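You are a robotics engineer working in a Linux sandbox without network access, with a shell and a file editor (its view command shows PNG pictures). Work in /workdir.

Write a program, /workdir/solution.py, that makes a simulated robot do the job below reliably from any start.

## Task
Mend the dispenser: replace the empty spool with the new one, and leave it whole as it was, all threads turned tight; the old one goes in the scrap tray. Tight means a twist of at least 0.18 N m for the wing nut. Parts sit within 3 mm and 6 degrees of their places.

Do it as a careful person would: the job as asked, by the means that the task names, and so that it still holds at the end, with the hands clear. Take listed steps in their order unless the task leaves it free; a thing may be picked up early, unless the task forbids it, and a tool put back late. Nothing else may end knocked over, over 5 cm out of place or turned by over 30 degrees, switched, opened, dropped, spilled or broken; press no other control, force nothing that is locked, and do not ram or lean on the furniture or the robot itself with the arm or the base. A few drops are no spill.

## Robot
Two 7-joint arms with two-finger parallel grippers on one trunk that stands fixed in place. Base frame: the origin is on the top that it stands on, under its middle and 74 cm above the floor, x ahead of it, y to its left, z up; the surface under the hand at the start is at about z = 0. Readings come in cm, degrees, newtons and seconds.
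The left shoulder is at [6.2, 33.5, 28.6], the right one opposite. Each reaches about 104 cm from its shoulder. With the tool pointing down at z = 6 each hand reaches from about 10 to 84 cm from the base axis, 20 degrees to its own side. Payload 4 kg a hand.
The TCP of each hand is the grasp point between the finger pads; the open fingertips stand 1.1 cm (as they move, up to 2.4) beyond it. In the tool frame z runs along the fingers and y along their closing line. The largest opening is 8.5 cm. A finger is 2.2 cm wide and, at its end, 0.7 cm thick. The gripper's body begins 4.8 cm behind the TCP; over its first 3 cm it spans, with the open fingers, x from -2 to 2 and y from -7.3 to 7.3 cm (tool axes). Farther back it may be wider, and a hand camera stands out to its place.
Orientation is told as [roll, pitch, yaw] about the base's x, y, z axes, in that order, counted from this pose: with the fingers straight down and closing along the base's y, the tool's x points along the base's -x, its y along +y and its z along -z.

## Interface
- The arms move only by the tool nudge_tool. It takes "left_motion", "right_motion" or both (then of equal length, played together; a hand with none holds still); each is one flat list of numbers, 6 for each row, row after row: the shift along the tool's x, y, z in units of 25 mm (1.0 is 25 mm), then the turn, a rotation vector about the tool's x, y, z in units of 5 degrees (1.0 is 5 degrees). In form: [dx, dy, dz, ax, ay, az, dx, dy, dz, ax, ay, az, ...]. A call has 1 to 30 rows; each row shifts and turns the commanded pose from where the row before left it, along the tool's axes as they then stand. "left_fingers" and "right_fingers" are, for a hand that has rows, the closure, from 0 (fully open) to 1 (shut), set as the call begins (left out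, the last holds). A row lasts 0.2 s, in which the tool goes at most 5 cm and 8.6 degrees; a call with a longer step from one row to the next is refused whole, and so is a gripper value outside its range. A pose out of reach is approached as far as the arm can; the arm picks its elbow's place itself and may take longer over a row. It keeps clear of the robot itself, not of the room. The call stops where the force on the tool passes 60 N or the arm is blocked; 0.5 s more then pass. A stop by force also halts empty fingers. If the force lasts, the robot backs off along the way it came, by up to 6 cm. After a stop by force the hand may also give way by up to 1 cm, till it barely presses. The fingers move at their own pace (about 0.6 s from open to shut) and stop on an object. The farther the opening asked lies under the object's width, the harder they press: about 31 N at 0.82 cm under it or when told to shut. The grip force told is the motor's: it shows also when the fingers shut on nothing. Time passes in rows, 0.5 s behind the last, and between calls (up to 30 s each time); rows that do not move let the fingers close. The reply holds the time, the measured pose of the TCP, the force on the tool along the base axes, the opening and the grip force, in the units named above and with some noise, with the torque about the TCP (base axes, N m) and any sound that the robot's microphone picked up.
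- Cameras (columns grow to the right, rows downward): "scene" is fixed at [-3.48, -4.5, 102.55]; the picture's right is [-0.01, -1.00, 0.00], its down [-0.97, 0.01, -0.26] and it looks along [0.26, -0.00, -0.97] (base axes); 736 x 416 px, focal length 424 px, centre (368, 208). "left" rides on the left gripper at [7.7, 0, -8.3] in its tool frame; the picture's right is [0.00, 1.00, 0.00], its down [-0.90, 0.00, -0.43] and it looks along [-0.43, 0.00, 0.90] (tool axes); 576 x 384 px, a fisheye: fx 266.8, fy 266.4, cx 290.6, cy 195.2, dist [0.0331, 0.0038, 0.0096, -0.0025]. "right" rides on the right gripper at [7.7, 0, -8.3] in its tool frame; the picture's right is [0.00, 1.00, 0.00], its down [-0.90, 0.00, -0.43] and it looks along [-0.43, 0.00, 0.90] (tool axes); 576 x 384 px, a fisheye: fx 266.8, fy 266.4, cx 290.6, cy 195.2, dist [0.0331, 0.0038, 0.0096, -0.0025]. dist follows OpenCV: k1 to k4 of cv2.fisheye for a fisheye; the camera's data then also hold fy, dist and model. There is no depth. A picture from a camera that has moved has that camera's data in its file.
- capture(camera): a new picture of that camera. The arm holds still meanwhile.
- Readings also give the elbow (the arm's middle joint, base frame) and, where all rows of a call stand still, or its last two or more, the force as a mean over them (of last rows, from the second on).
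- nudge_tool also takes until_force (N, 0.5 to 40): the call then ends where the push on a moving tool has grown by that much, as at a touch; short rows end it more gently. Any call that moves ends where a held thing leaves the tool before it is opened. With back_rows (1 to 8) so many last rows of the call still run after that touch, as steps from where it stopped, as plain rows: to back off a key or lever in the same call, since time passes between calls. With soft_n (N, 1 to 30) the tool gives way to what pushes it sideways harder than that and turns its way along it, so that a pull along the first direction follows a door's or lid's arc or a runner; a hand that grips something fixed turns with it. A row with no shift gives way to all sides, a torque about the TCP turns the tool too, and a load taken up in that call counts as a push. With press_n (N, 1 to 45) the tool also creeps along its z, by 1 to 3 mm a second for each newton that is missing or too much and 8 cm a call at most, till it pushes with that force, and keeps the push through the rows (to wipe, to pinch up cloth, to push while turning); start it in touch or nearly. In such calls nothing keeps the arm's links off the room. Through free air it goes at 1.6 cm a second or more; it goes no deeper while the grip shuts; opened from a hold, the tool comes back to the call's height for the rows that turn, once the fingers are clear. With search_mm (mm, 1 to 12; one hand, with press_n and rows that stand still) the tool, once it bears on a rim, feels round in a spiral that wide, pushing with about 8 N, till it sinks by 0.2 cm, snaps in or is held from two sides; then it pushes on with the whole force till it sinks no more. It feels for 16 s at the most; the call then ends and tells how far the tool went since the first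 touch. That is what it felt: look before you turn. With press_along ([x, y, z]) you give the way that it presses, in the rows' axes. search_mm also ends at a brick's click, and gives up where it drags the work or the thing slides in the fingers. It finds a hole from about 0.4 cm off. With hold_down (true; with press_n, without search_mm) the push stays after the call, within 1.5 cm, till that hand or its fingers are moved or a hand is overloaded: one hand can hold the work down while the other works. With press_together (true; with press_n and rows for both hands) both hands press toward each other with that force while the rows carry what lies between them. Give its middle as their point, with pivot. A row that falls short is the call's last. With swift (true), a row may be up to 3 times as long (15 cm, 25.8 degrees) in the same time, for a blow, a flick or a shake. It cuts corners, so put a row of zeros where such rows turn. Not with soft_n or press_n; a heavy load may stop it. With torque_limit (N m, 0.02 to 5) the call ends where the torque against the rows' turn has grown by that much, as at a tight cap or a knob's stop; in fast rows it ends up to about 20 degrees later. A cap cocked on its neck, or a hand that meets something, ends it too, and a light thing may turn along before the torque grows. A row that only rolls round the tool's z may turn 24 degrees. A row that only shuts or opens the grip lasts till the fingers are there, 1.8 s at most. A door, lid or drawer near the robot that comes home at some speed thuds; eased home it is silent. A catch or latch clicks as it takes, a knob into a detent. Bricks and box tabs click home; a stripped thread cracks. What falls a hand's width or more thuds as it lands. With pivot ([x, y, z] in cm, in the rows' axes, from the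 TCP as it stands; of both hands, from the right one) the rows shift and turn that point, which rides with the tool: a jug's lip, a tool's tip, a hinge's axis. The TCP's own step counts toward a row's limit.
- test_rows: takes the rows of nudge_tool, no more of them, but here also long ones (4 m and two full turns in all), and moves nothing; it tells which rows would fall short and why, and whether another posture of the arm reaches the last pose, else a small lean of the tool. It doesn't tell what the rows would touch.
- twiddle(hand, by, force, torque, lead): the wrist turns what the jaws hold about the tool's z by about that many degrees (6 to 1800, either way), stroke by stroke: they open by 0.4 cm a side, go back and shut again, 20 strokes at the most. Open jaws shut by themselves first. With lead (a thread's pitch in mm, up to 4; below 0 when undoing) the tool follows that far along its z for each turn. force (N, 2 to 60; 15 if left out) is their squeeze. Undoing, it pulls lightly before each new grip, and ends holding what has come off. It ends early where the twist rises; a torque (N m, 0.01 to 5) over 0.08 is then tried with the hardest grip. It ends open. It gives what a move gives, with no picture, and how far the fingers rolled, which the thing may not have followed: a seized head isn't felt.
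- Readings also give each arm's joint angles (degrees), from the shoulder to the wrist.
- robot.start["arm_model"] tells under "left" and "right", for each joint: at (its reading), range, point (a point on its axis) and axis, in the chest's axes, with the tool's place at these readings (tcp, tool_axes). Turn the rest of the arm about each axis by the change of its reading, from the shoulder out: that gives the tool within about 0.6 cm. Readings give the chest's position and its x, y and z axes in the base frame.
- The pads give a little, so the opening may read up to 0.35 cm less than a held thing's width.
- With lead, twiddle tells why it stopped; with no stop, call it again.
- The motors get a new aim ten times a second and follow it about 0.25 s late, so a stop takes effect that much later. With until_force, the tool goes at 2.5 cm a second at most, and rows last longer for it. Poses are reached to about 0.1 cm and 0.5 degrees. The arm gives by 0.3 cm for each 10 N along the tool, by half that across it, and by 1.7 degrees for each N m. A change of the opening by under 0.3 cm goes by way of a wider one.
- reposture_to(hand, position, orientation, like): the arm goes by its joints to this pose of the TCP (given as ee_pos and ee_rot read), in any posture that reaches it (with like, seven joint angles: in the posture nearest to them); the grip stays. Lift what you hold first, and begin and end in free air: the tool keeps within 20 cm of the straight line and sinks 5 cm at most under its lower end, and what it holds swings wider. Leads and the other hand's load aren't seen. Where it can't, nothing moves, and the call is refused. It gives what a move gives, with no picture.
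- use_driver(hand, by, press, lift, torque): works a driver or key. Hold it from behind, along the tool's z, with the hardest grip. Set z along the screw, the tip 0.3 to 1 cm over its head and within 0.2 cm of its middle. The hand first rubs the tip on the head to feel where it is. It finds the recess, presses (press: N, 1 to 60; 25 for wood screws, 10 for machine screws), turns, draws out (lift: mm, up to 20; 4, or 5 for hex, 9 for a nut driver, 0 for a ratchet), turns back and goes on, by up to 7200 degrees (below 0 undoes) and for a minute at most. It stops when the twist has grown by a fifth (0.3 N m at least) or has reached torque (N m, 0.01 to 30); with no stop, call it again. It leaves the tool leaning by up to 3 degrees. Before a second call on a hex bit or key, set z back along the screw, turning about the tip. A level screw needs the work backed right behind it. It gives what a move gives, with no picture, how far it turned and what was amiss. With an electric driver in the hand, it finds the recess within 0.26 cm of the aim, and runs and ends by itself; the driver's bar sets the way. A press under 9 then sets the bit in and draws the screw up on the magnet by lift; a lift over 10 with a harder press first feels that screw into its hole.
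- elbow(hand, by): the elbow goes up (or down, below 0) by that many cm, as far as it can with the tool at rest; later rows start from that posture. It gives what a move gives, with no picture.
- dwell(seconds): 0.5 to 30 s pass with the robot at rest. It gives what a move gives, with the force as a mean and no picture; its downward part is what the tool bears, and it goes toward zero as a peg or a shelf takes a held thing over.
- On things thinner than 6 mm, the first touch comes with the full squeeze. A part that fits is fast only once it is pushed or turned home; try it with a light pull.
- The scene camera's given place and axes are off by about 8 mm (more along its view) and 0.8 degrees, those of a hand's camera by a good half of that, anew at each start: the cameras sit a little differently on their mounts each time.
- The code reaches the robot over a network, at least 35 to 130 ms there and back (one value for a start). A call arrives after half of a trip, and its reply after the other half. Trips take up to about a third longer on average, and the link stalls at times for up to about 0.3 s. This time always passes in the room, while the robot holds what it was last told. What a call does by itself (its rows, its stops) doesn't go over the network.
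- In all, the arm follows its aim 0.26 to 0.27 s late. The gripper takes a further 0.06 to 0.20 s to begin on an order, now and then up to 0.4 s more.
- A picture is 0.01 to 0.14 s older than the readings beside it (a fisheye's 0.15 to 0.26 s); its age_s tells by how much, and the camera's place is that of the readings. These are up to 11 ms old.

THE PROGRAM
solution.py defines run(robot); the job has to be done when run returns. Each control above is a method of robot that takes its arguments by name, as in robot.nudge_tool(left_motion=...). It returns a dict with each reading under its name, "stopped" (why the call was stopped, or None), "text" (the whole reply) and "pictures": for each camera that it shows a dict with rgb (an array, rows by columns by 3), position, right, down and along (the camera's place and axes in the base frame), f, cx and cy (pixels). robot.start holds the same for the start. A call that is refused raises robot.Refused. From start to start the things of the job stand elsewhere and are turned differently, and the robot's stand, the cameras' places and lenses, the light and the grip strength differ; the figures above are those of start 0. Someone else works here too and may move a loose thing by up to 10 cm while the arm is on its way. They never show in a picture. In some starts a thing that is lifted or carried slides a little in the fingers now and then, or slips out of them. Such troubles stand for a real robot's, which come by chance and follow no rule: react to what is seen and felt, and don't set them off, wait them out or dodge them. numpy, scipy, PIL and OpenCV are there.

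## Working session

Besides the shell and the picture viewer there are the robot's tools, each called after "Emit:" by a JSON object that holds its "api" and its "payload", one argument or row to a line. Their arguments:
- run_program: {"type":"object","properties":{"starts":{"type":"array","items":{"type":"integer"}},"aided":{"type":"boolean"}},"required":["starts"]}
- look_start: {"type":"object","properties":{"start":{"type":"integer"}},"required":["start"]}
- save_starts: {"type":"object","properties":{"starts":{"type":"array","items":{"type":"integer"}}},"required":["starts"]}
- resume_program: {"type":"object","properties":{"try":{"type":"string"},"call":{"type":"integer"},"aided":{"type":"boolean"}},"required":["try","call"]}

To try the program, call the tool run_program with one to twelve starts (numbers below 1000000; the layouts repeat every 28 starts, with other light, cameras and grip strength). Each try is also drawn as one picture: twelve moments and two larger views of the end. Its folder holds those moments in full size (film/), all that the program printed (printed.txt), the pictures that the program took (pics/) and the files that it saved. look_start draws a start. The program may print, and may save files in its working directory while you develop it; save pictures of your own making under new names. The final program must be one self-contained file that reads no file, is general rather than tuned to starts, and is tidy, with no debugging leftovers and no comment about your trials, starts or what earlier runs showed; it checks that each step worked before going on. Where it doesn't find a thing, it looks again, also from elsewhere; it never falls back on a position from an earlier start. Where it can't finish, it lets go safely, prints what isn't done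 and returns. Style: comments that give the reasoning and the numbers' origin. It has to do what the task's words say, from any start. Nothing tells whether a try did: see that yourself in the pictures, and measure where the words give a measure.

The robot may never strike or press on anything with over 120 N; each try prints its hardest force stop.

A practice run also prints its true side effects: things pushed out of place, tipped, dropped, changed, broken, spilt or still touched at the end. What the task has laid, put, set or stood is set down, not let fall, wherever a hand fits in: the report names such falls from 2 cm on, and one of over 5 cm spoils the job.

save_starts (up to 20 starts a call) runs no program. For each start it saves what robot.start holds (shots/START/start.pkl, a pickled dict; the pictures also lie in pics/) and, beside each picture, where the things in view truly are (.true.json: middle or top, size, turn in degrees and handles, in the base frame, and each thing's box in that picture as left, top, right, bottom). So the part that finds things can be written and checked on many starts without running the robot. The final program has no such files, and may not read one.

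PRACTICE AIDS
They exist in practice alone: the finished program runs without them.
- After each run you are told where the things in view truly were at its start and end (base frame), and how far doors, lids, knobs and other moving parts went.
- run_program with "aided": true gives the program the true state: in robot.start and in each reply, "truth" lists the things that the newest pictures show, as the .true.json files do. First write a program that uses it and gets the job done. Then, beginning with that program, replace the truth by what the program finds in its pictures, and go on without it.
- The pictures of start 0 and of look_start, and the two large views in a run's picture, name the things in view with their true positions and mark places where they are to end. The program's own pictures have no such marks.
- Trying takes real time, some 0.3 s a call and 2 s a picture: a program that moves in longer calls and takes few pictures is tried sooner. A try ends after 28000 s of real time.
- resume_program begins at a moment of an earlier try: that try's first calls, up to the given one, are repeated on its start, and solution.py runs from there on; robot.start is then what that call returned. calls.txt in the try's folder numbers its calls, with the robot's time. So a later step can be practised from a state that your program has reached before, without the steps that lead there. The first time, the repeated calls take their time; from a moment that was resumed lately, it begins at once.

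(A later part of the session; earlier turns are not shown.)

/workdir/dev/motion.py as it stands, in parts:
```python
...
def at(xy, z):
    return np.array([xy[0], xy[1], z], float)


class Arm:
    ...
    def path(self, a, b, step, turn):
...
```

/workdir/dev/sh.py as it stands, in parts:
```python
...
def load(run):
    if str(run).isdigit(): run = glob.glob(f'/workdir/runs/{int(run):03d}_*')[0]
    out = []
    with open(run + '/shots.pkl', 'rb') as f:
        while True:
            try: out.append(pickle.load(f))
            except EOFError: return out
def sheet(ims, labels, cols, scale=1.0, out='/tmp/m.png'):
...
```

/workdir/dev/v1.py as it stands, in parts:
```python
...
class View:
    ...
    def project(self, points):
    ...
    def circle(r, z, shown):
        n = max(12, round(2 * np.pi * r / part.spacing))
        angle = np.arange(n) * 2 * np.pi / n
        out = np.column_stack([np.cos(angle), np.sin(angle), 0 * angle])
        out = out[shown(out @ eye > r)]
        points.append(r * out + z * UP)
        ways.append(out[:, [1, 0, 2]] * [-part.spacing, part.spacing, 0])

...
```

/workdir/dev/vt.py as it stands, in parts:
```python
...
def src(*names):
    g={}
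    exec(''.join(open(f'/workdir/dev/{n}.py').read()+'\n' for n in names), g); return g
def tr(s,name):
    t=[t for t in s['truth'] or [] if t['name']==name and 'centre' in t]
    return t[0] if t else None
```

```bash
cd /workdir && cat dev/motion.py dev/debug.py dev/vt.py dev/sh.py dev/layouts.py
```

```text
import math
from collections import namedtuple

import cv2
import numpy as np
from scipy.optimize import least_squares
from scipy.spatial.transform import Rotation

UP = np.array([0.0, 0.0, 1.0])
TOOL_DOWN = np.diag([-1.0, 1.0, -1.0])
STILL = [0.0] * 6
WRIST = 30.95
OPEN = 8.5

Pose = namedtuple("Pose", "p yaw tilt", defaults=(0.0,))


class Trouble(Exception):
    pass


def axes(yaw, tilt=0.0):
    return Rotation.from_euler("yz", [-tilt, yaw], degrees=True).as_matrix() @ TOOL_DOWN


def wrap(angle, period=360.0):
    return (angle + period / 2) % period - period / 2


def at(xy, z):
    return np.array([xy[0], xy[1], z], float)


class Arm:
    def __init__(self, robot, side, reading):
        self.robot, self.side, self.reading = robot, side, reading
        model = robot.start["arm_model"][side]
        self.shoulder = at(model["point"][0], robot.start["chest position"][2])
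        self.hand_sign = -np.sign(np.dot(model["axis"][6], model["tool_axes"][2]))
        self.resync()

    def read(self, name):
        return self.reading[f"{self.side}_{name}"]

    @property
    def p(self):
        return np.array(self.read("ee_pos"), float)

    @property
    def R(self):
        return Rotation.from_euler("xyz", self.read("ee_rot"), degrees=True).as_matrix() @ TOOL_DOWN

    @property
    def force(self):
        return np.array(self.read("force"), float)

    @property
    def gap(self):
        return self.read("finger_gap")

    def bearing(self, p):
        return math.degrees(math.atan2(p[1] - self.shoulder[1], p[0] - self.shoulder[0]))

    def yaw_for(self, p, twist):
        return self.bearing(p) - 180 + twist

    def span(self, pose):
        return np.linalg.norm(pose.p - WRIST * axes(pose.yaw, pose.tilt)[:, 2] - self.shoulder)

    def resync(self):
        R = self.R
        yaw = math.degrees(math.atan2(-R[0, 1], R[1, 1]))
        near = self.yaw_for(self.p, self.hand_sign * self.read("joint angles")[6])
        self.aim_p, self.aim_R = self.p, R
        self.pose = Pose(self.p, near + wrap(yaw - near), math.degrees(math.asin(-R[2, 0])))

    def path(self, a, b, step, turn):
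        ra, rb = a.p - self.shoulder, b.p - self.shoulder
        sweep = self.bearing(b.p) - self.bearing(a.p)
        r0, r1 = math.hypot(*ra[:2]), math.hypot(*rb[:2])
        length = math.hypot(math.radians(sweep) * max(r0, r1), r1 - r0, rb[2] - ra[2])
        n = max(1, math.ceil(length / step), math.ceil(math.hypot(b.yaw - a.yaw, b.tilt - a.tilt) / turn))
        poses = []
        for t in np.arange(1, n + 1) / n:
            r, az = r0 + t * (r1 - r0), math.radians(self.bearing(a.p) + t * sweep)
            p = self.shoulder + [r * math.cos(az), r * math.sin(az), ra[2] + t * (rb[2] - ra[2])]
            poses.append(Pose(p, a.yaw + t * (b.yaw - a.yaw), a.tilt + t * (b.tilt - a.tilt)))
        return poses

    def rows(self, poses):
        p, R, rows = self.aim_p, self.aim_R, []
        for pose in poses:
            Rn = axes(pose.yaw, pose.tilt)
            rows.append([*(R.T @ (pose.p - p) / 2.5), *(Rotation.from_matrix(R.T @ Rn).as_rotvec(degrees=True) / 5)])
            p, R = pose.p, Rn
        return rows

    def send(self, rows, gap=None, **options):
        args = {f"{self.side}_motion": [float(v) for row in rows for v in row]}
        if gap is not None:
            args[f"{self.side}_fingers"] = float(np.clip(1 - gap / OPEN, 0, 1))
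        self.reading = self.robot.nudge_tool(**args, **options)
        for row in rows:
            self.aim_p = self.aim_p + self.aim_R @ np.array(row[:3]) * 2.5
            self.aim_R = self.aim_R @ Rotation.from_rotvec(np.array(row[3:]) * 5, degrees=True).as_matrix()
        done = not self.reading["stopped"] and "out of reach" not in self.reading["text"]
        trace(self, rows, gap, options)
        if not done or "press_n" in options:
            self.resync()
        return done

    def follow(self, poses, gap=None, still=0, **options):
        for i in range(0, len(poses), 30 - still):
            part = poses[i:i + 30 - still]
            last = i + len(part) == len(poses)
            self.pose = part[-1]
            if not self.send(self.rows(part) + [STILL] * (still if last else 0), gap, **options):
                return False
        return True

    def move(self, p=None, yaw=None, tilt=None, step=3.5, turn=8.0, **options):
        goal = Pose(self.pose.p if p is None else np.array(p, float), self.pose.yaw if yaw is None else yaw, self.pose.tilt if tilt is None else tilt)
        return self.follow(self.path(self.pose, goal, step, turn), **options)

    def go(self, p=None, yaw=None, tilt=None, **options):
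        if not self.move(p, yaw, tilt, **options):
            raise Trouble("a move fell short: " + str(self.reading["stopped"] or "out of reach"))
        if np.linalg.norm(self.p - self.aim_p) > 0.3:
            self.settle(0.2)

    def settle(self, within=0.06, tries=4):
        goal = self.pose
        for _ in range(tries):
            if np.linalg.norm((self.p - goal.p) * [1, 1, 0.4]) <= within:
                break
            self.aim_p = self.p
            self.follow([goal], still=1)

    def spin(self, by, rise=0.0, turn=23.0, **options):
        n = math.ceil(abs(by) / turn)
        self.pose = Pose(self.pose.p + rise * UP, self.pose.yaw + by, self.pose.tilt)
        still = options.pop("still", 0)
        return self.send([[0, 0, -rise / n / 2.5, 0, 0, -by / n / 5]] * n + [STILL] * still, **options)

    def grip(self, gap):
        return self.send([STILL] * 3, gap)

    def picture(self):
        shot = self.robot.capture(camera=self.side)
        keep(self, shot)
        return shot["pictures"][self.side]
import pickle as _pk
_LOG = open('log.txt', 'w'); _TAG = ['']; _SHOTS = []; _LAST = {}
_SHORT = {'dispenser foot': 'F', 'brake disc': 'D', 'wing nut': 'N', 'empty spool': 'E', 'spool': 'S', 'scrap tray': 'T'}
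def note(*a):
    print(*a, file=_LOG, flush=True)
def tag(t):
    _TAG[0] = t; note('##', t)
def _f(v, n=2): return ' '.join(f'{x:.{n}f}' for x in v)
def _truth(r):
    out = []
    for t in r.get('truth', []) or []:
        if t['name'] in _SHORT and 'centre' in t:
            s = f"{_SHORT[t['name']]}({_f(t['centre'], 1)} y{t['yaw']:.0f} t{t['tilt']})"
            if _LAST.get(t['name']) != s: out.append(s); _LAST[t['name']] = s
    return ' '.join(out)
def trace(a, rows, gap, options):
    r = a.reading
    ex = [l for l in r['text'].split('\n') if not l.startswith(('left_', 'right_', 'chest', 'clock', 'right joints', 'left joints', 'stops so far'))]
    q = a.read('joint angles')
    note(f"{r['clock']:.0f} {a.side[0]} n{len(rows)}{'' if gap is None else ' g%.1f' % gap} {options or ''} p {_f(a.p)} e {_f(a.p - a.aim_p)} r {_f(a.read('ee_rot'), 1)} F {_f(a.force, 1)} T {_f(a.read('torque'))} gap {a.gap} {a.read('finger_force'):.0f}N q3,4,7 {q[2]:.0f} {q[3]:.0f} {q[6]:.0f}", _truth(r), *[e[:170] for e in ex])
def keep(a, shot):
    pic = shot['pictures'][a.side]
    rec = dict(tag=_TAG[0], side=a.side, pic=pic, p=a.p, R=a.R, gap=a.gap, truth=shot.get('truth'), pose=tuple(a.pose), taken=shot.get('taken'))
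    with open('shots.pkl', 'ab') as f: _pk.dump(rec, f)
    note('   pic', len(_SHOTS), _TAG[0], _truth(shot)); _SHOTS.append(1)
def true(r, name):
    for t in r['truth']:
        if t['name'] == name and 'centre' in t: return t
import os as _os, re as _re
_m = _re.search(r'start(\d+)', _os.getcwd()); START = int(_m.group(1)) if _m else -1
import sys; sys.path.insert(0,'/workdir/dev')
from sh import *
def src(*names):
    g={}
    exec(''.join(open(f'/workdir/dev/{n}.py').read()+'\n' for n in names), g); return g
def tr(s,name):
    t=[t for t in s['truth'] or [] if t['name']==name and 'centre' in t]
    return t[0] if t else None
import pickle, sys, glob, numpy as np
from PIL import Image, ImageDraw
def load(run):
    if str(run).isdigit(): run = glob.glob(f'/workdir/runs/{int(run):03d}_*')[0]
    out = []
    with open(run + '/shots.pkl', 'rb') as f:
        while True:
            try: out.append(pickle.load(f))
            except EOFError: return out
def sheet(ims, labels, cols, scale=1.0, out='/tmp/m.png'):
    ims = [Image.fromarray(np.ascontiguousarray(i)) for i in ims]
    ims = [i.resize((int(i.width*scale), int(i.height*scale)), Image.LANCZOS) for i in ims]
    w = max(i.width for i in ims); h = max(i.height for i in ims)
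    m = Image.new('RGB', (w*cols, h*((len(ims)+cols-1)//cols)))
    for k, i in enumerate(ims):
        ImageDraw.Draw(i).text((3, 3), str(labels[k]), fill=(255, 255, 0))
        m.paste(i, ((k % cols)*w, (k//cols)*h))
    m.save(out)
import json,glob,numpy as np,pickle
def truths(s):
    T={}
    for k in (s%28, s%28+28):
        for f in glob.glob(f'/workdir/shots/{k}/pics/*.true.json'):
            j=json.load(open(f)); j=j if isinstance(j,list) else j.get('things',j)
            for t in j:
                if 'centre' in t: T[t['name']]=t
    return T
if __name__=='__main__':
  for s in range(12,28):
    T=truths(s)
    L=T.get('leaflet'); sh=np.array([6.2,-33.5])
    def d(n):
        if n not in T: return '-'
        p=np.array(T[n]['centre'][:2]); o=f'{p} r{np.linalg.norm(p-sh):.0f}'
        if L:
            a=np.radians(L['yaw']+90); n=np.array([np.cos(a),np.sin(a)]); c=np.array(L['centre'][:2])
            o+=' leaf %.0f %.0f'%((c-p)@n-9.65, (p-c)@np.array([-n[1],n[0]]))
        return o
    print(s,'F',d('dispenser foot'),'| S',d('spool'),'| T',d('scrap tray'))
```

```bash
cd /workdir && cat dev/e11.py && echo ------- && cat /tmp/t7.py && echo ------ && cat /tmp/t1.py && echo ----- && cat dev/v0.py | head -150
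```

```text
def run(robot):
    a = Arm(robot, 'right', robot.start); l = Arm(robot, 'left', robot.start)
    for h, xy in ((l, (30, 40)), (a, None)):
        h.go(at(h.p, 38))
        p = at(xy, 38) if xy else h.pose.p
        h.go(p, h.yaw_for(p, 0), turn=8.5)
    K = {}
    def T(name):
        for t in a.reading.get('truth') or []:
            if 'centre' in t: K[t['name']] = t
        return K[name]
    def C(name): return np.array(T(name)['centre'])
    def L(t):
        tag(t); a.picture()
    for t in robot.start['truth']:
        if 'centre' in t: K[t['name']] = t
    def lean(p): return next((t for t in (0, 10, 15, 20, 25, 30, 35, 40) if a.span(Pose(p, a.yaw_for(p, 0), t)) > 26), 40)
    def spot():
        best = None
        for r in (14, 17, 20, 24):
            for az in range(0, 360, 10):
                p = c + r * np.array([np.cos(np.radians(az)), np.sin(np.radians(az))])
                if not 27 < np.linalg.norm(p - a.shoulder[:2]) < 60 or p[0] < 5 or np.linalg.norm(p) < 18: continue
                if p[1] < (-36 if c[1] > -30 else -80): continue
                cl = []
                for t in K.values():
                    q = Rotation.from_euler('z', -t['yaw'], degrees=True).apply(at(p, 0) - at(t['centre'], 0))[:2]
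                    cl.append(np.linalg.norm(np.maximum(np.abs(q) - np.array(t['size'][:2]) / 2, 0)))
                s = min(min(cl), 10) - 0.1 * r
                if best is None or s > best[0]: best = s, p
        return best[1]
    def looks(name, t):
        p = C(name); 
        if np.linalg.norm(p[:2] - a.shoulder[:2]) < 22 or p[2] < -1: note('too near', p); return
        a.go(at(p + [2, 3, 0], 26), a.yaw_for(p, 0), 0, still=2, gap=8.5); L(t + ' high')
        for tw, z in ((0, 15), (70, 15)):
            a.go(at(p, z), a.yaw_for(p, tw), lean(at(p, z)), still=2); L(t + ' close')
        a.go(at(p, 20))
    def drop(name, z):
        P = spot(); a.go(at(c, 18)); a.go(at(P, 18), a.yaw_for(P, 0)); a.go(at(P, z), still=2); L(name + ' held')
        a.grip(8.5); a.go(at(P, 20), still=2); L(name + ' dropped'); looks(name, name + ' dropped')
    c = C('dispenser foot')[:2]
    y0 = a.yaw_for(c, 0)
    a.go(at(c + [1.5, -1], 32), y0, still=2); L('high')
    for tw, z in ((90, 15), (0, 21), (-90, 15)):
        a.go(at(c, z), y0 + tw, still=2); L('calib')
    c = C('dispenser foot')[:2]
    fy = T('wing nut')['yaw']
    yw = y0 - 90 + (fy - y0 + 90) % 180
    a.go(at(c, 14), yw, gap=5.6, still=2); L('over nut')
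    a.go(at(c, 11.8), step=1); a.settle()
    tot = 0
    for i in range(14):
        a.grip(0)
        by = y0 + 90 - a.pose.yaw
        if by > 1: a.spin(by, 0.125 * by / 360); tot += by
        if tot >= 1900:
            p = a.pose.p
            a.move(p + 0.3 * UP, still=3)
            if a.force[2] > -3: break
            a.move(p)
        a.grip(5.6)
        a.spin(-180)
    note('total', tot)
    a.go(at(c, 14), step=1, still=2); L('nut held')
    P = spot(); a.go(at(P, 14), a.yaw_for(P, 0)); a.go(at(P, 4), still=2); L('nut low')
    a.move(at(P, 2.0), step=0.2, until_force=3)
    a.grip(4); a.resync(); a.go(at(P, 7), still=2); L('nut down'); looks('wing nut', 'nut down')
    p = C('wing nut'); yy = a.yaw_for(p, 0); yy += wrap(T('wing nut')['yaw'] - yy, 180)
    a.go(at(p, 8), yy, 0, gap=4); a.go(at(p, 2.7), step=1.5); a.grip(0); a.go(at(p, 14)); a.go(at(c, 14), y0, still=2); L('nut over')
    drop('wing nut', 12)
    a.go(at(c, 20), y0, 0); a.go(at(c, 15), gap=6, still=2); L('over disc')
    a.go(at(c, 10.45), step=1.5); a.grip(0); a.go(at(c, 14), step=1, still=2); L('disc over')
    drop('brake disc', 12)
    a.go(at(c, 20), y0, lean(at(c, 8.2))); a.go(at(c, 15), gap=7, still=2); L('over old')
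    a.go(at(c, 8.2), step=1.5); a.grip(0); a.go(at(c, 18), step=1.5, still=2); L('old over')
    drop('empty spool', 15)
    a.go(at(c, 22), y0, 0, still=2); L('bare')
    sp = C('spool'); a.go(at(sp, 20), a.yaw_for(sp, 0), lean(at(sp, 6)), gap=8); sp = C('spool'); a.go(at(sp, 11), still=2); L('over new')
    sp = C('spool'); a.go(at(sp, 6), step=1.5); a.grip(0); a.go(at(sp, 18)); a.go(at(c, 17), y0, still=2); L('new over')
    drop('spool', 15)
    a.go(at(c, 34), y0, 0, still=2); L('end')
-------
import sys; sys.path.insert(0,'/workdir/dev')
from vt import *
globals().update(src('head','v1'))
R=sorted(glob.glob('/workdir/runs/015_*'))
X=np.array(pickle.load(open('/tmp/mounts2.pkl','rb')))
ims=[];labs=[]
for i in (0,1,2,3,5,9):
    S=load(R[i])[:4]; c=np.array(tr(S[0],'dispenser foot')['centre'][:2])
    t=np.arange(-45,45,0.25); G=np.stack(np.broadcast_arrays(c[0]-t[:,None],c[1]-t[None],0*t[None]),-1)
    free=np.zeros(G.shape[:2],np.uint8)
    for k,s in enumerate(S):
        v=View(s['pic'],X[i,:6]); v.hide_fingers(s['p'],s['R'],s['gap'])
        q=v.project(G); g=v.sample(v.grain,q); rgb=v.sample(v.rgb,q)
        tint=v.sample(np.float32(sum(v.tints.values())),q)
        plain=((np.hypot(g[...,0],g[...,1])<0.5)&(g[...,2]>0.9)&(tint<0.1)).astype(np.uint8)
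        plain=cv2.morphologyEx(plain,cv2.MORPH_CLOSE,np.ones((1,1),np.uint8))
        core=(cv2.distanceTransform(plain,cv2.DIST_L2,3)>6).astype(np.uint8)
        n,lab=cv2.connectedComponents(core)
        seeds=np.unique(lab[np.linalg.norm(G[...,:2]-c,axis=2)<10])
        keep=cv2.dilate(np.isin(lab,seeds[seeds>0]).astype(np.uint8),cv2.getStructuringElement(cv2.MORPH_ELLIPSE,(13,13)))
        free|=keep
        if k==0: base=rgb.clip(0,255).astype(np.uint8); p0=plain; k0=keep
    ims+=[base,np.dstack([p0*255,k0*255,free*255])]; labs+=[R[i][-2:],'']
sheet(ims,labs,4,1.15)
------
import sys; sys.path.insert(0,'/workdir/dev')
from vt import *
globals().update(src('head','v0'))
# fit the dimensions: shared geometry, one mount per run
runs=[load(r) for r in sorted(glob.glob('/workdir/runs/015_*'))[:12]]
names=['Rf','Hf','Rs','Tf','Rd','Rn','Hn','Rh','Lf']
def stack(g):
    Rf,Hf,Rs,Tf,Rd,Rn,Hn,Rh,Lf=g
    return Part('s',[(Rf,Lf,Hf),(Rs,2.1,2.1+Tf),(1.0,2.4,7.6),(Rs,7.9-Tf,7.9),(Rd,7.9,9.1)],[(Rn,9.1+Hn),(Rh,9.1+Hn)],(),0.3)
g=np.array([6.5,1.2,2.8,0.3,1.9,0.85,1.4,0.43,0.0])
data=[]
for S in runs:
    V=[]
    for s in S:
        if s['tag'] in('calib','high'):
            v=View(s['pic']); v.hide_fingers(s['p'],s['R'],s['gap']); V.append(v)
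    data.append([V,np.array(tr(S[0],'dispenser foot')['centre'][:2]),np.zeros(8)])
def calib(V,c,x,part,reaches):
    for reach in reaches:
        for v in V: v.remount(x[:6])
        F=[edges(v,Body(part,at(c+x[6:],0)),reach) for v in V]
        def res(x):
            o=[x[:6]/0.5*0.5]
            for v,(P,q,n,w) in zip(V,F):
                v.remount(x[:6]); d=((v.project(P+at(c+x[6:],0))-q)*n).sum(1)
                o.append(np.sqrt(w)*np.sign(d)*np.sqrt(np.log1p((d/(0.25*reach))**2))*0.25*reach)
            return np.concatenate(o)
        x=least_squares(res,x,diff_step=None).x
    for v in V: v.remount(x[:6])
    return x,F
import time
t=time.time()
for d in data:
    d[2],F=calib(d[0],d[1],d[2],Part('f',stack(g).drums[:1],(),(),0.4),(20,10,5))
    d[2],F=calib(d[0],d[1],d[2],stack(g),(8,4,3,2))
    print(d[2].round(2))
print(time.time()-t)
pickle.dump([d[2] for d in data],open('/tmp/mounts.pkl','wb'))
ims=[]
for d in data[:3]:
  for v in d[0][1:3]:
    Z=4; im=cv2.resize(v.picture['rgb'],None,fx=Z,fy=Z,interpolation=cv2.INTER_CUBIC)
    b=Body(stack(g),at(d[1]+d[2][6:],0))
    for q in trace_of(v,b)[1]: cv2.circle(im,tuple(np.rint((q+.5)*Z-.5).astype(int)),1,(255,255,0),-1)
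    for q in edges(v,b,2)[1]: cv2.circle(im,tuple(np.rint((q+.5)*Z-.5).astype(int)),1,(0,255,255),-1)
    ims.append(im[80*Z:250*Z,210*Z:370*Z])
sheet(ims,range(6),3,0.9)
-----
Part = namedtuple("Part", "name drums rings wires spacing", defaults=((), (), 0.4))
Body = namedtuple("Body", "part p R", defaults=(np.eye(3),))


def fingertip(gap):
    return float(np.interp(gap, [1.7, 3.6, 5.4, 7.0, 8.5], [2.4, 2.35, 2.05, 1.65, 1.1]))


class View:
    def __init__(self, picture, mount=np.zeros(6)):
        self.picture = picture
        self.rgb = cv2.GaussianBlur(picture["rgb"].astype(np.float32), (0, 0), 0.6)
        self.clear = np.zeros(self.rgb.shape[:2], np.uint8)
        self.clear[3:-3, 3:-3] = 1
        self.remount(mount)

    def remount(self, mount):
        told = np.array([self.picture[name] for name in ("right", "down", "along")], float)
        self.eye = self.picture["position"] + told.T @ mount[:3]
        self.axes = turned(mount[3:]) @ told

    def project(self, points):
        pic = self.picture
        local = (points - self.eye) @ self.axes.T
        off = np.hypot(local[..., 0], local[..., 1]) + 1e-9
        angle = np.minimum(np.arctan2(off, local[..., 2]), 1.4)
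        if pic.get("model") == "fisheye":
            radius = angle * np.polyval([*pic["dist"][::-1], 1], angle**2)
        else:
            radius = np.tan(angle)
        scale = [pic["f"], pic.get("fy", pic["f"])]
        return local[..., :2] * (radius / off)[..., None] * scale + [pic["cx"], pic["cy"]]

    def hide(self, points):
        cv2.fillConvexPoly(self.clear, cv2.convexHull(np.rint(self.project(points)).astype(np.int32)), 0)

    def hide_fingers(self, p, R, gap):
        tip, half = fingertip(gap), gap / 2
        for side in (-1, 1):
            pad = [(1.2, half - 0.05, tip + 0.1), (1.2, half + 0.9, tip + 0.1), (1.2, half + 1.7, tip - 3.8), (1.2, half - 0.05, tip - 3.8)]
            link = [(1.9, half, tip - 3.5), (1.9, half + 2.6, tip - 3.2), (1.9, 7.3, -4.5), (1.9, 7.3, -7), (1.9, min(half, 1.0), -7)]
            for corners in (pad, link):
                self.hide(p + np.array([(x * face, y * side, z) for x, y, z in corners for face in (-1, 1)]) @ R.T)

    @staticmethod
    def sample(image, pixels):
        pixels = pixels.astype(np.float32)
        return cv2.remap(image, pixels[..., 0], pixels[..., 1], cv2.INTER_LINEAR)

    @cached_property
    def shades(self):
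        return cv2.transform(self.rgb, np.array([[0.33, 0.33, 0.33], [0.7, -0.7, 0], [0.35, 0.35, -0.7]]))

    @cached_property
    def grain(self):
        gx, gy = (cv2.Sobel(self.shades, cv2.CV_32F, *order) / 8 for order in ((1, 0), (0, 1)))
        xx, xy, yy = (cv2.GaussianBlur(product.sum(2), (0, 0), 0.8) for product in (gx * gx, gx * gy, gy * gy))
        self.faint = 2.0 * math.sqrt(np.median(xx + yy)) + 1.5
        return np.dstack([xx - yy, 2 * xy]) * (self.clear / (xx + yy + self.faint**2))[..., None]


def outline(body, eye):
    part = body.part
    eye = body.R.T @ (eye - body.p)
    points, ways = [], []

    def line(a, b):
        n = math.ceil(math.dist(a, b) / part.spacing)
        points.append(np.linspace(a, b, 2 * n + 1)[1::2])
        ways.append(np.tile(np.subtract(b, a) / math.dist(a, b), (n, 1)))

    def circle(r, z, shown):
        angle = np.linspace(0, 2 * np.pi, max(12, round(2 * np.pi * r / part.spacing)), endpoint=False)
        out = np.c_[np.cos(angle), np.sin(angle), 0 * angle]
        out = out[shown(out @ eye > r)]
        points.append(r * out + z * UP)
        ways.append(np.c_[-out[:, 1], out[:, 0], out[:, 2]])

    for r, low, high in part.drums:
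        circle(r, low, lambda side: side != (eye[2] < low))
        circle(r, high, lambda side: side != (eye[2] > high))
        if math.hypot(*eye[:2]) > r and high - low > part.spacing:
            for sign in (-1, 1):
                angle = math.atan2(eye[1], eye[0]) + sign * math.acos(r / math.hypot(*eye[:2]))
                line(*[(r * math.cos(angle), r * math.sin(angle), z) for z in (low, high)])
    for r, z in part.rings:
        circle(r, z, np.ones_like)
    for a, b in part.wires:
        line(a, b)
    points, ways = np.concatenate(points), np.concatenate(ways)
    ray = eye - points + 1e-9
    nearest = -(points[:, :2] * ray[:, :2]).sum(1) / (ray[:, :2] ** 2).sum(1)
    seen = np.ones(len(points), bool)
    for r, low, high in part.drums:
        enter, leave = np.sort([(z - points[:, 2]) / ray[:, 2] for z in (low + 0.01, high - 0.01)], axis=0)
        enter = np.maximum(enter, 0)
        closest = points + np.clip(nearest, enter, leave)[:, None] * ray
        seen &= (leave < enter) | (np.hypot(closest[:, 0], closest[:, 1]) > r - 0.01)
    return points[seen], ways[seen]


def trace_of(view, body):
    points, ways = outline(body, view.eye)
    pixels, ahead = (view.project(body.p + q @ body.R.T) for q in (points, points + 0.01 * ways))
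    along = ahead - pixels
    length = np.linalg.norm(along, axis=1) + 1e-9
    return points, pixels, np.c_[along[:, 1], -along[:, 0]] / length[:, None], length / length.max()


def edges(view, body, reach):
    points, pixels, normals, weight = trace_of(view, body)
    view.grain
    steps = np.arange(-reach - 1, reach + 1.1, 0.5)
    line = pixels[:, None] + normals[:, None] * steps[:, None]
    shades = view.sample(view.shades, line)
    slope = np.linalg.norm(shades[:, 2:] - shades[:, :-2], axis=2)
    before, peak, after = slope[:, :-2], slope[:, 1:-1], slope[:, 2:]
    steps = steps[2:-2]
    grain = view.sample(view.grain, line[:, 2:-2])
    agree = (grain * np.c_[normals[:, 0] ** 2 - normals[:, 1] ** 2, 2 * normals.prod(1)][:, None]).sum(2)
    merit = np.sqrt(peak) * np.maximum(agree, 0) * (peak >= before) * (peak > after) * (1 - 0.6 * (steps / reach) ** 2)
    best = np.arange(len(points)), merit.argmax(1)
    offset = steps[best[1]] + 0.25 * (after - before)[best] / ((2 * peak - before - after)[best] + 1e-6)
    good = (merit[best] > 0) & (agree[best] > 0.3)
    return points[good], (pixels + normals * offset[:, None])[good], normals[good], (weight * agree[best])[good]
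```

View /workdir/start0/pics/000_scene.png

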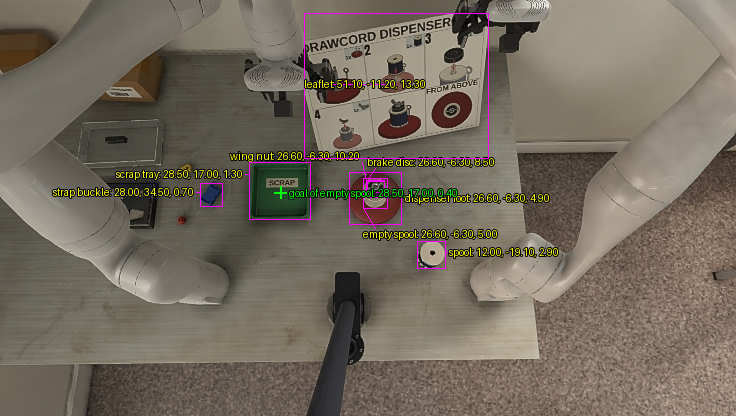

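View /workdir/runs/015_start33/film.png

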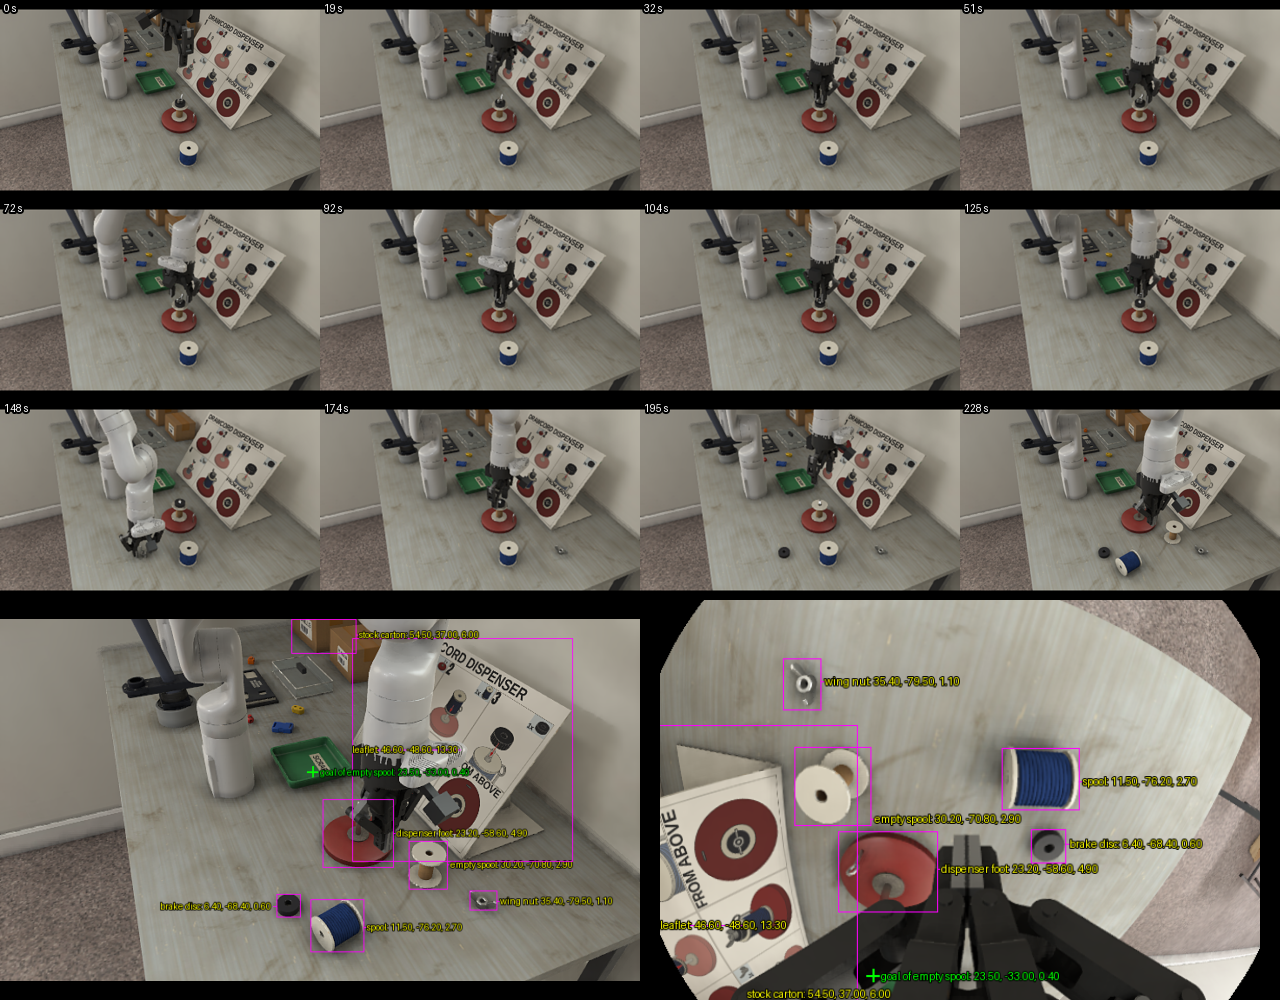

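```bash
cd /workdir && cat > /tmp/p1.py <<'E'
import sys; sys.path.insert(0,'/workdir/dev')
from vt import *
globals().update(src('head','v1'))
R=sorted(glob.glob('/workdir/runs/015_*'))
X=np.array(pickle.load(open('/tmp/mounts2.pkl','rb')))
ims=[];labs=[]
for i in (0,2,3):
    S=load(R[i]); t=tr(S[0],'dispenser foot'); c=np.array(t['centre'][:2])
    for s in [S[1],S[3]]:
        v=View(s['pic'],X[i,:6]); Z=3
        im=cv2.resize(s['pic']['rgb'],None,fx=Z,fy=Z,interpolation=cv2.INTER_CUBIC)
        a=np.radians(t['yaw']+90)
        for z in range(1,8):
            q=v.project(at(c+5.2*np.array([np.cos(a),np.sin(a)]),z))
            cv2.circle(im,tuple(np.rint((q+.5)*Z-.5).astype(int)),2,(0,255,255),-1)
        ims.append(im[80*Z:260*Z,200*Z:380*Z]); labs.append(R[i][-2:])
sheet(ims,labs,3,0.85)
E
python /tmp/p1.py; grep -n -i "left the tool\|thud" runs/015_*/log.txt | cut -c1-420 | grep -v " g8.5 " | head -20
```

```text
runs/015_start29/log.txt:95:155 r n8  p 31.35 -76.29 17.96 e -0.12 0.05 -0.04 r 0.1 -0.2 120.1 F -1.0 0.2 -0.2 T -0.02 0.00 0.01 gap 0.13 3N q3,4,7 -44 85 -24 N(31.5 -76.8 1.2 y-62 t10) heard: thud
runs/015_start29/log.txt:96:156 r n4  p 31.20 -76.22 14.79 e -0.27 0.12 2.79 r 0.2 -0.6 120.1 F -0.4 0.2 -3.2 T -0.02 -0.12 0.00 gap 0.0 34N q3,4,7 -41 87 -24 N(31.4 -76.6 1.1 y-61 t0) stopped in row 3 (right hand): the held thing left the tool; the commanded pose is now the measured one
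runs/015_start33/log.txt:180:228 r n4  p 18.42 -75.61 18.02 e 0.12 0.09 0.02 r 0.3 0.2 105.8 F 0.5 0.0 -0.1 T -0.01 0.02 -0.02 gap 0.0 32N q3,4,7 -46 97 -26 S(11.5 -76.2 2.7 y104 t90) stopped in row 4 (right hand): the held thing left the tool; the commanded pose is now the measured one
runs/015_start34/log.txt:78:148 r n16  p 21.86 -52.17 14.30 e 14.68 8.43 0.30 r 0.0 0.3 -140.3 F -0.3 0.5 -0.3 T 0.01 -0.03 0.00 gap 0.0 16N q3,4,7 -87 133 35  stopped in row 1 (right hand): the held thing left the tool; the commanded pose is now the measured one
runs/015_start38/log.txt:97:157 r n8  p 34.85 -44.11 14.13 e 0.25 0.29 0.13 r 0.4 0.3 158.6 F 0.0 -0.3 0.1 T 0.01 0.01 -0.03 gap 0.01 29N q3,4,7 -47 124 -26 N(37.6 -54.5 1.1 y-35 t0) heard: thud stopped in row 8 (right hand): the held thing left the tool; the commanded pose is now the measured one
```

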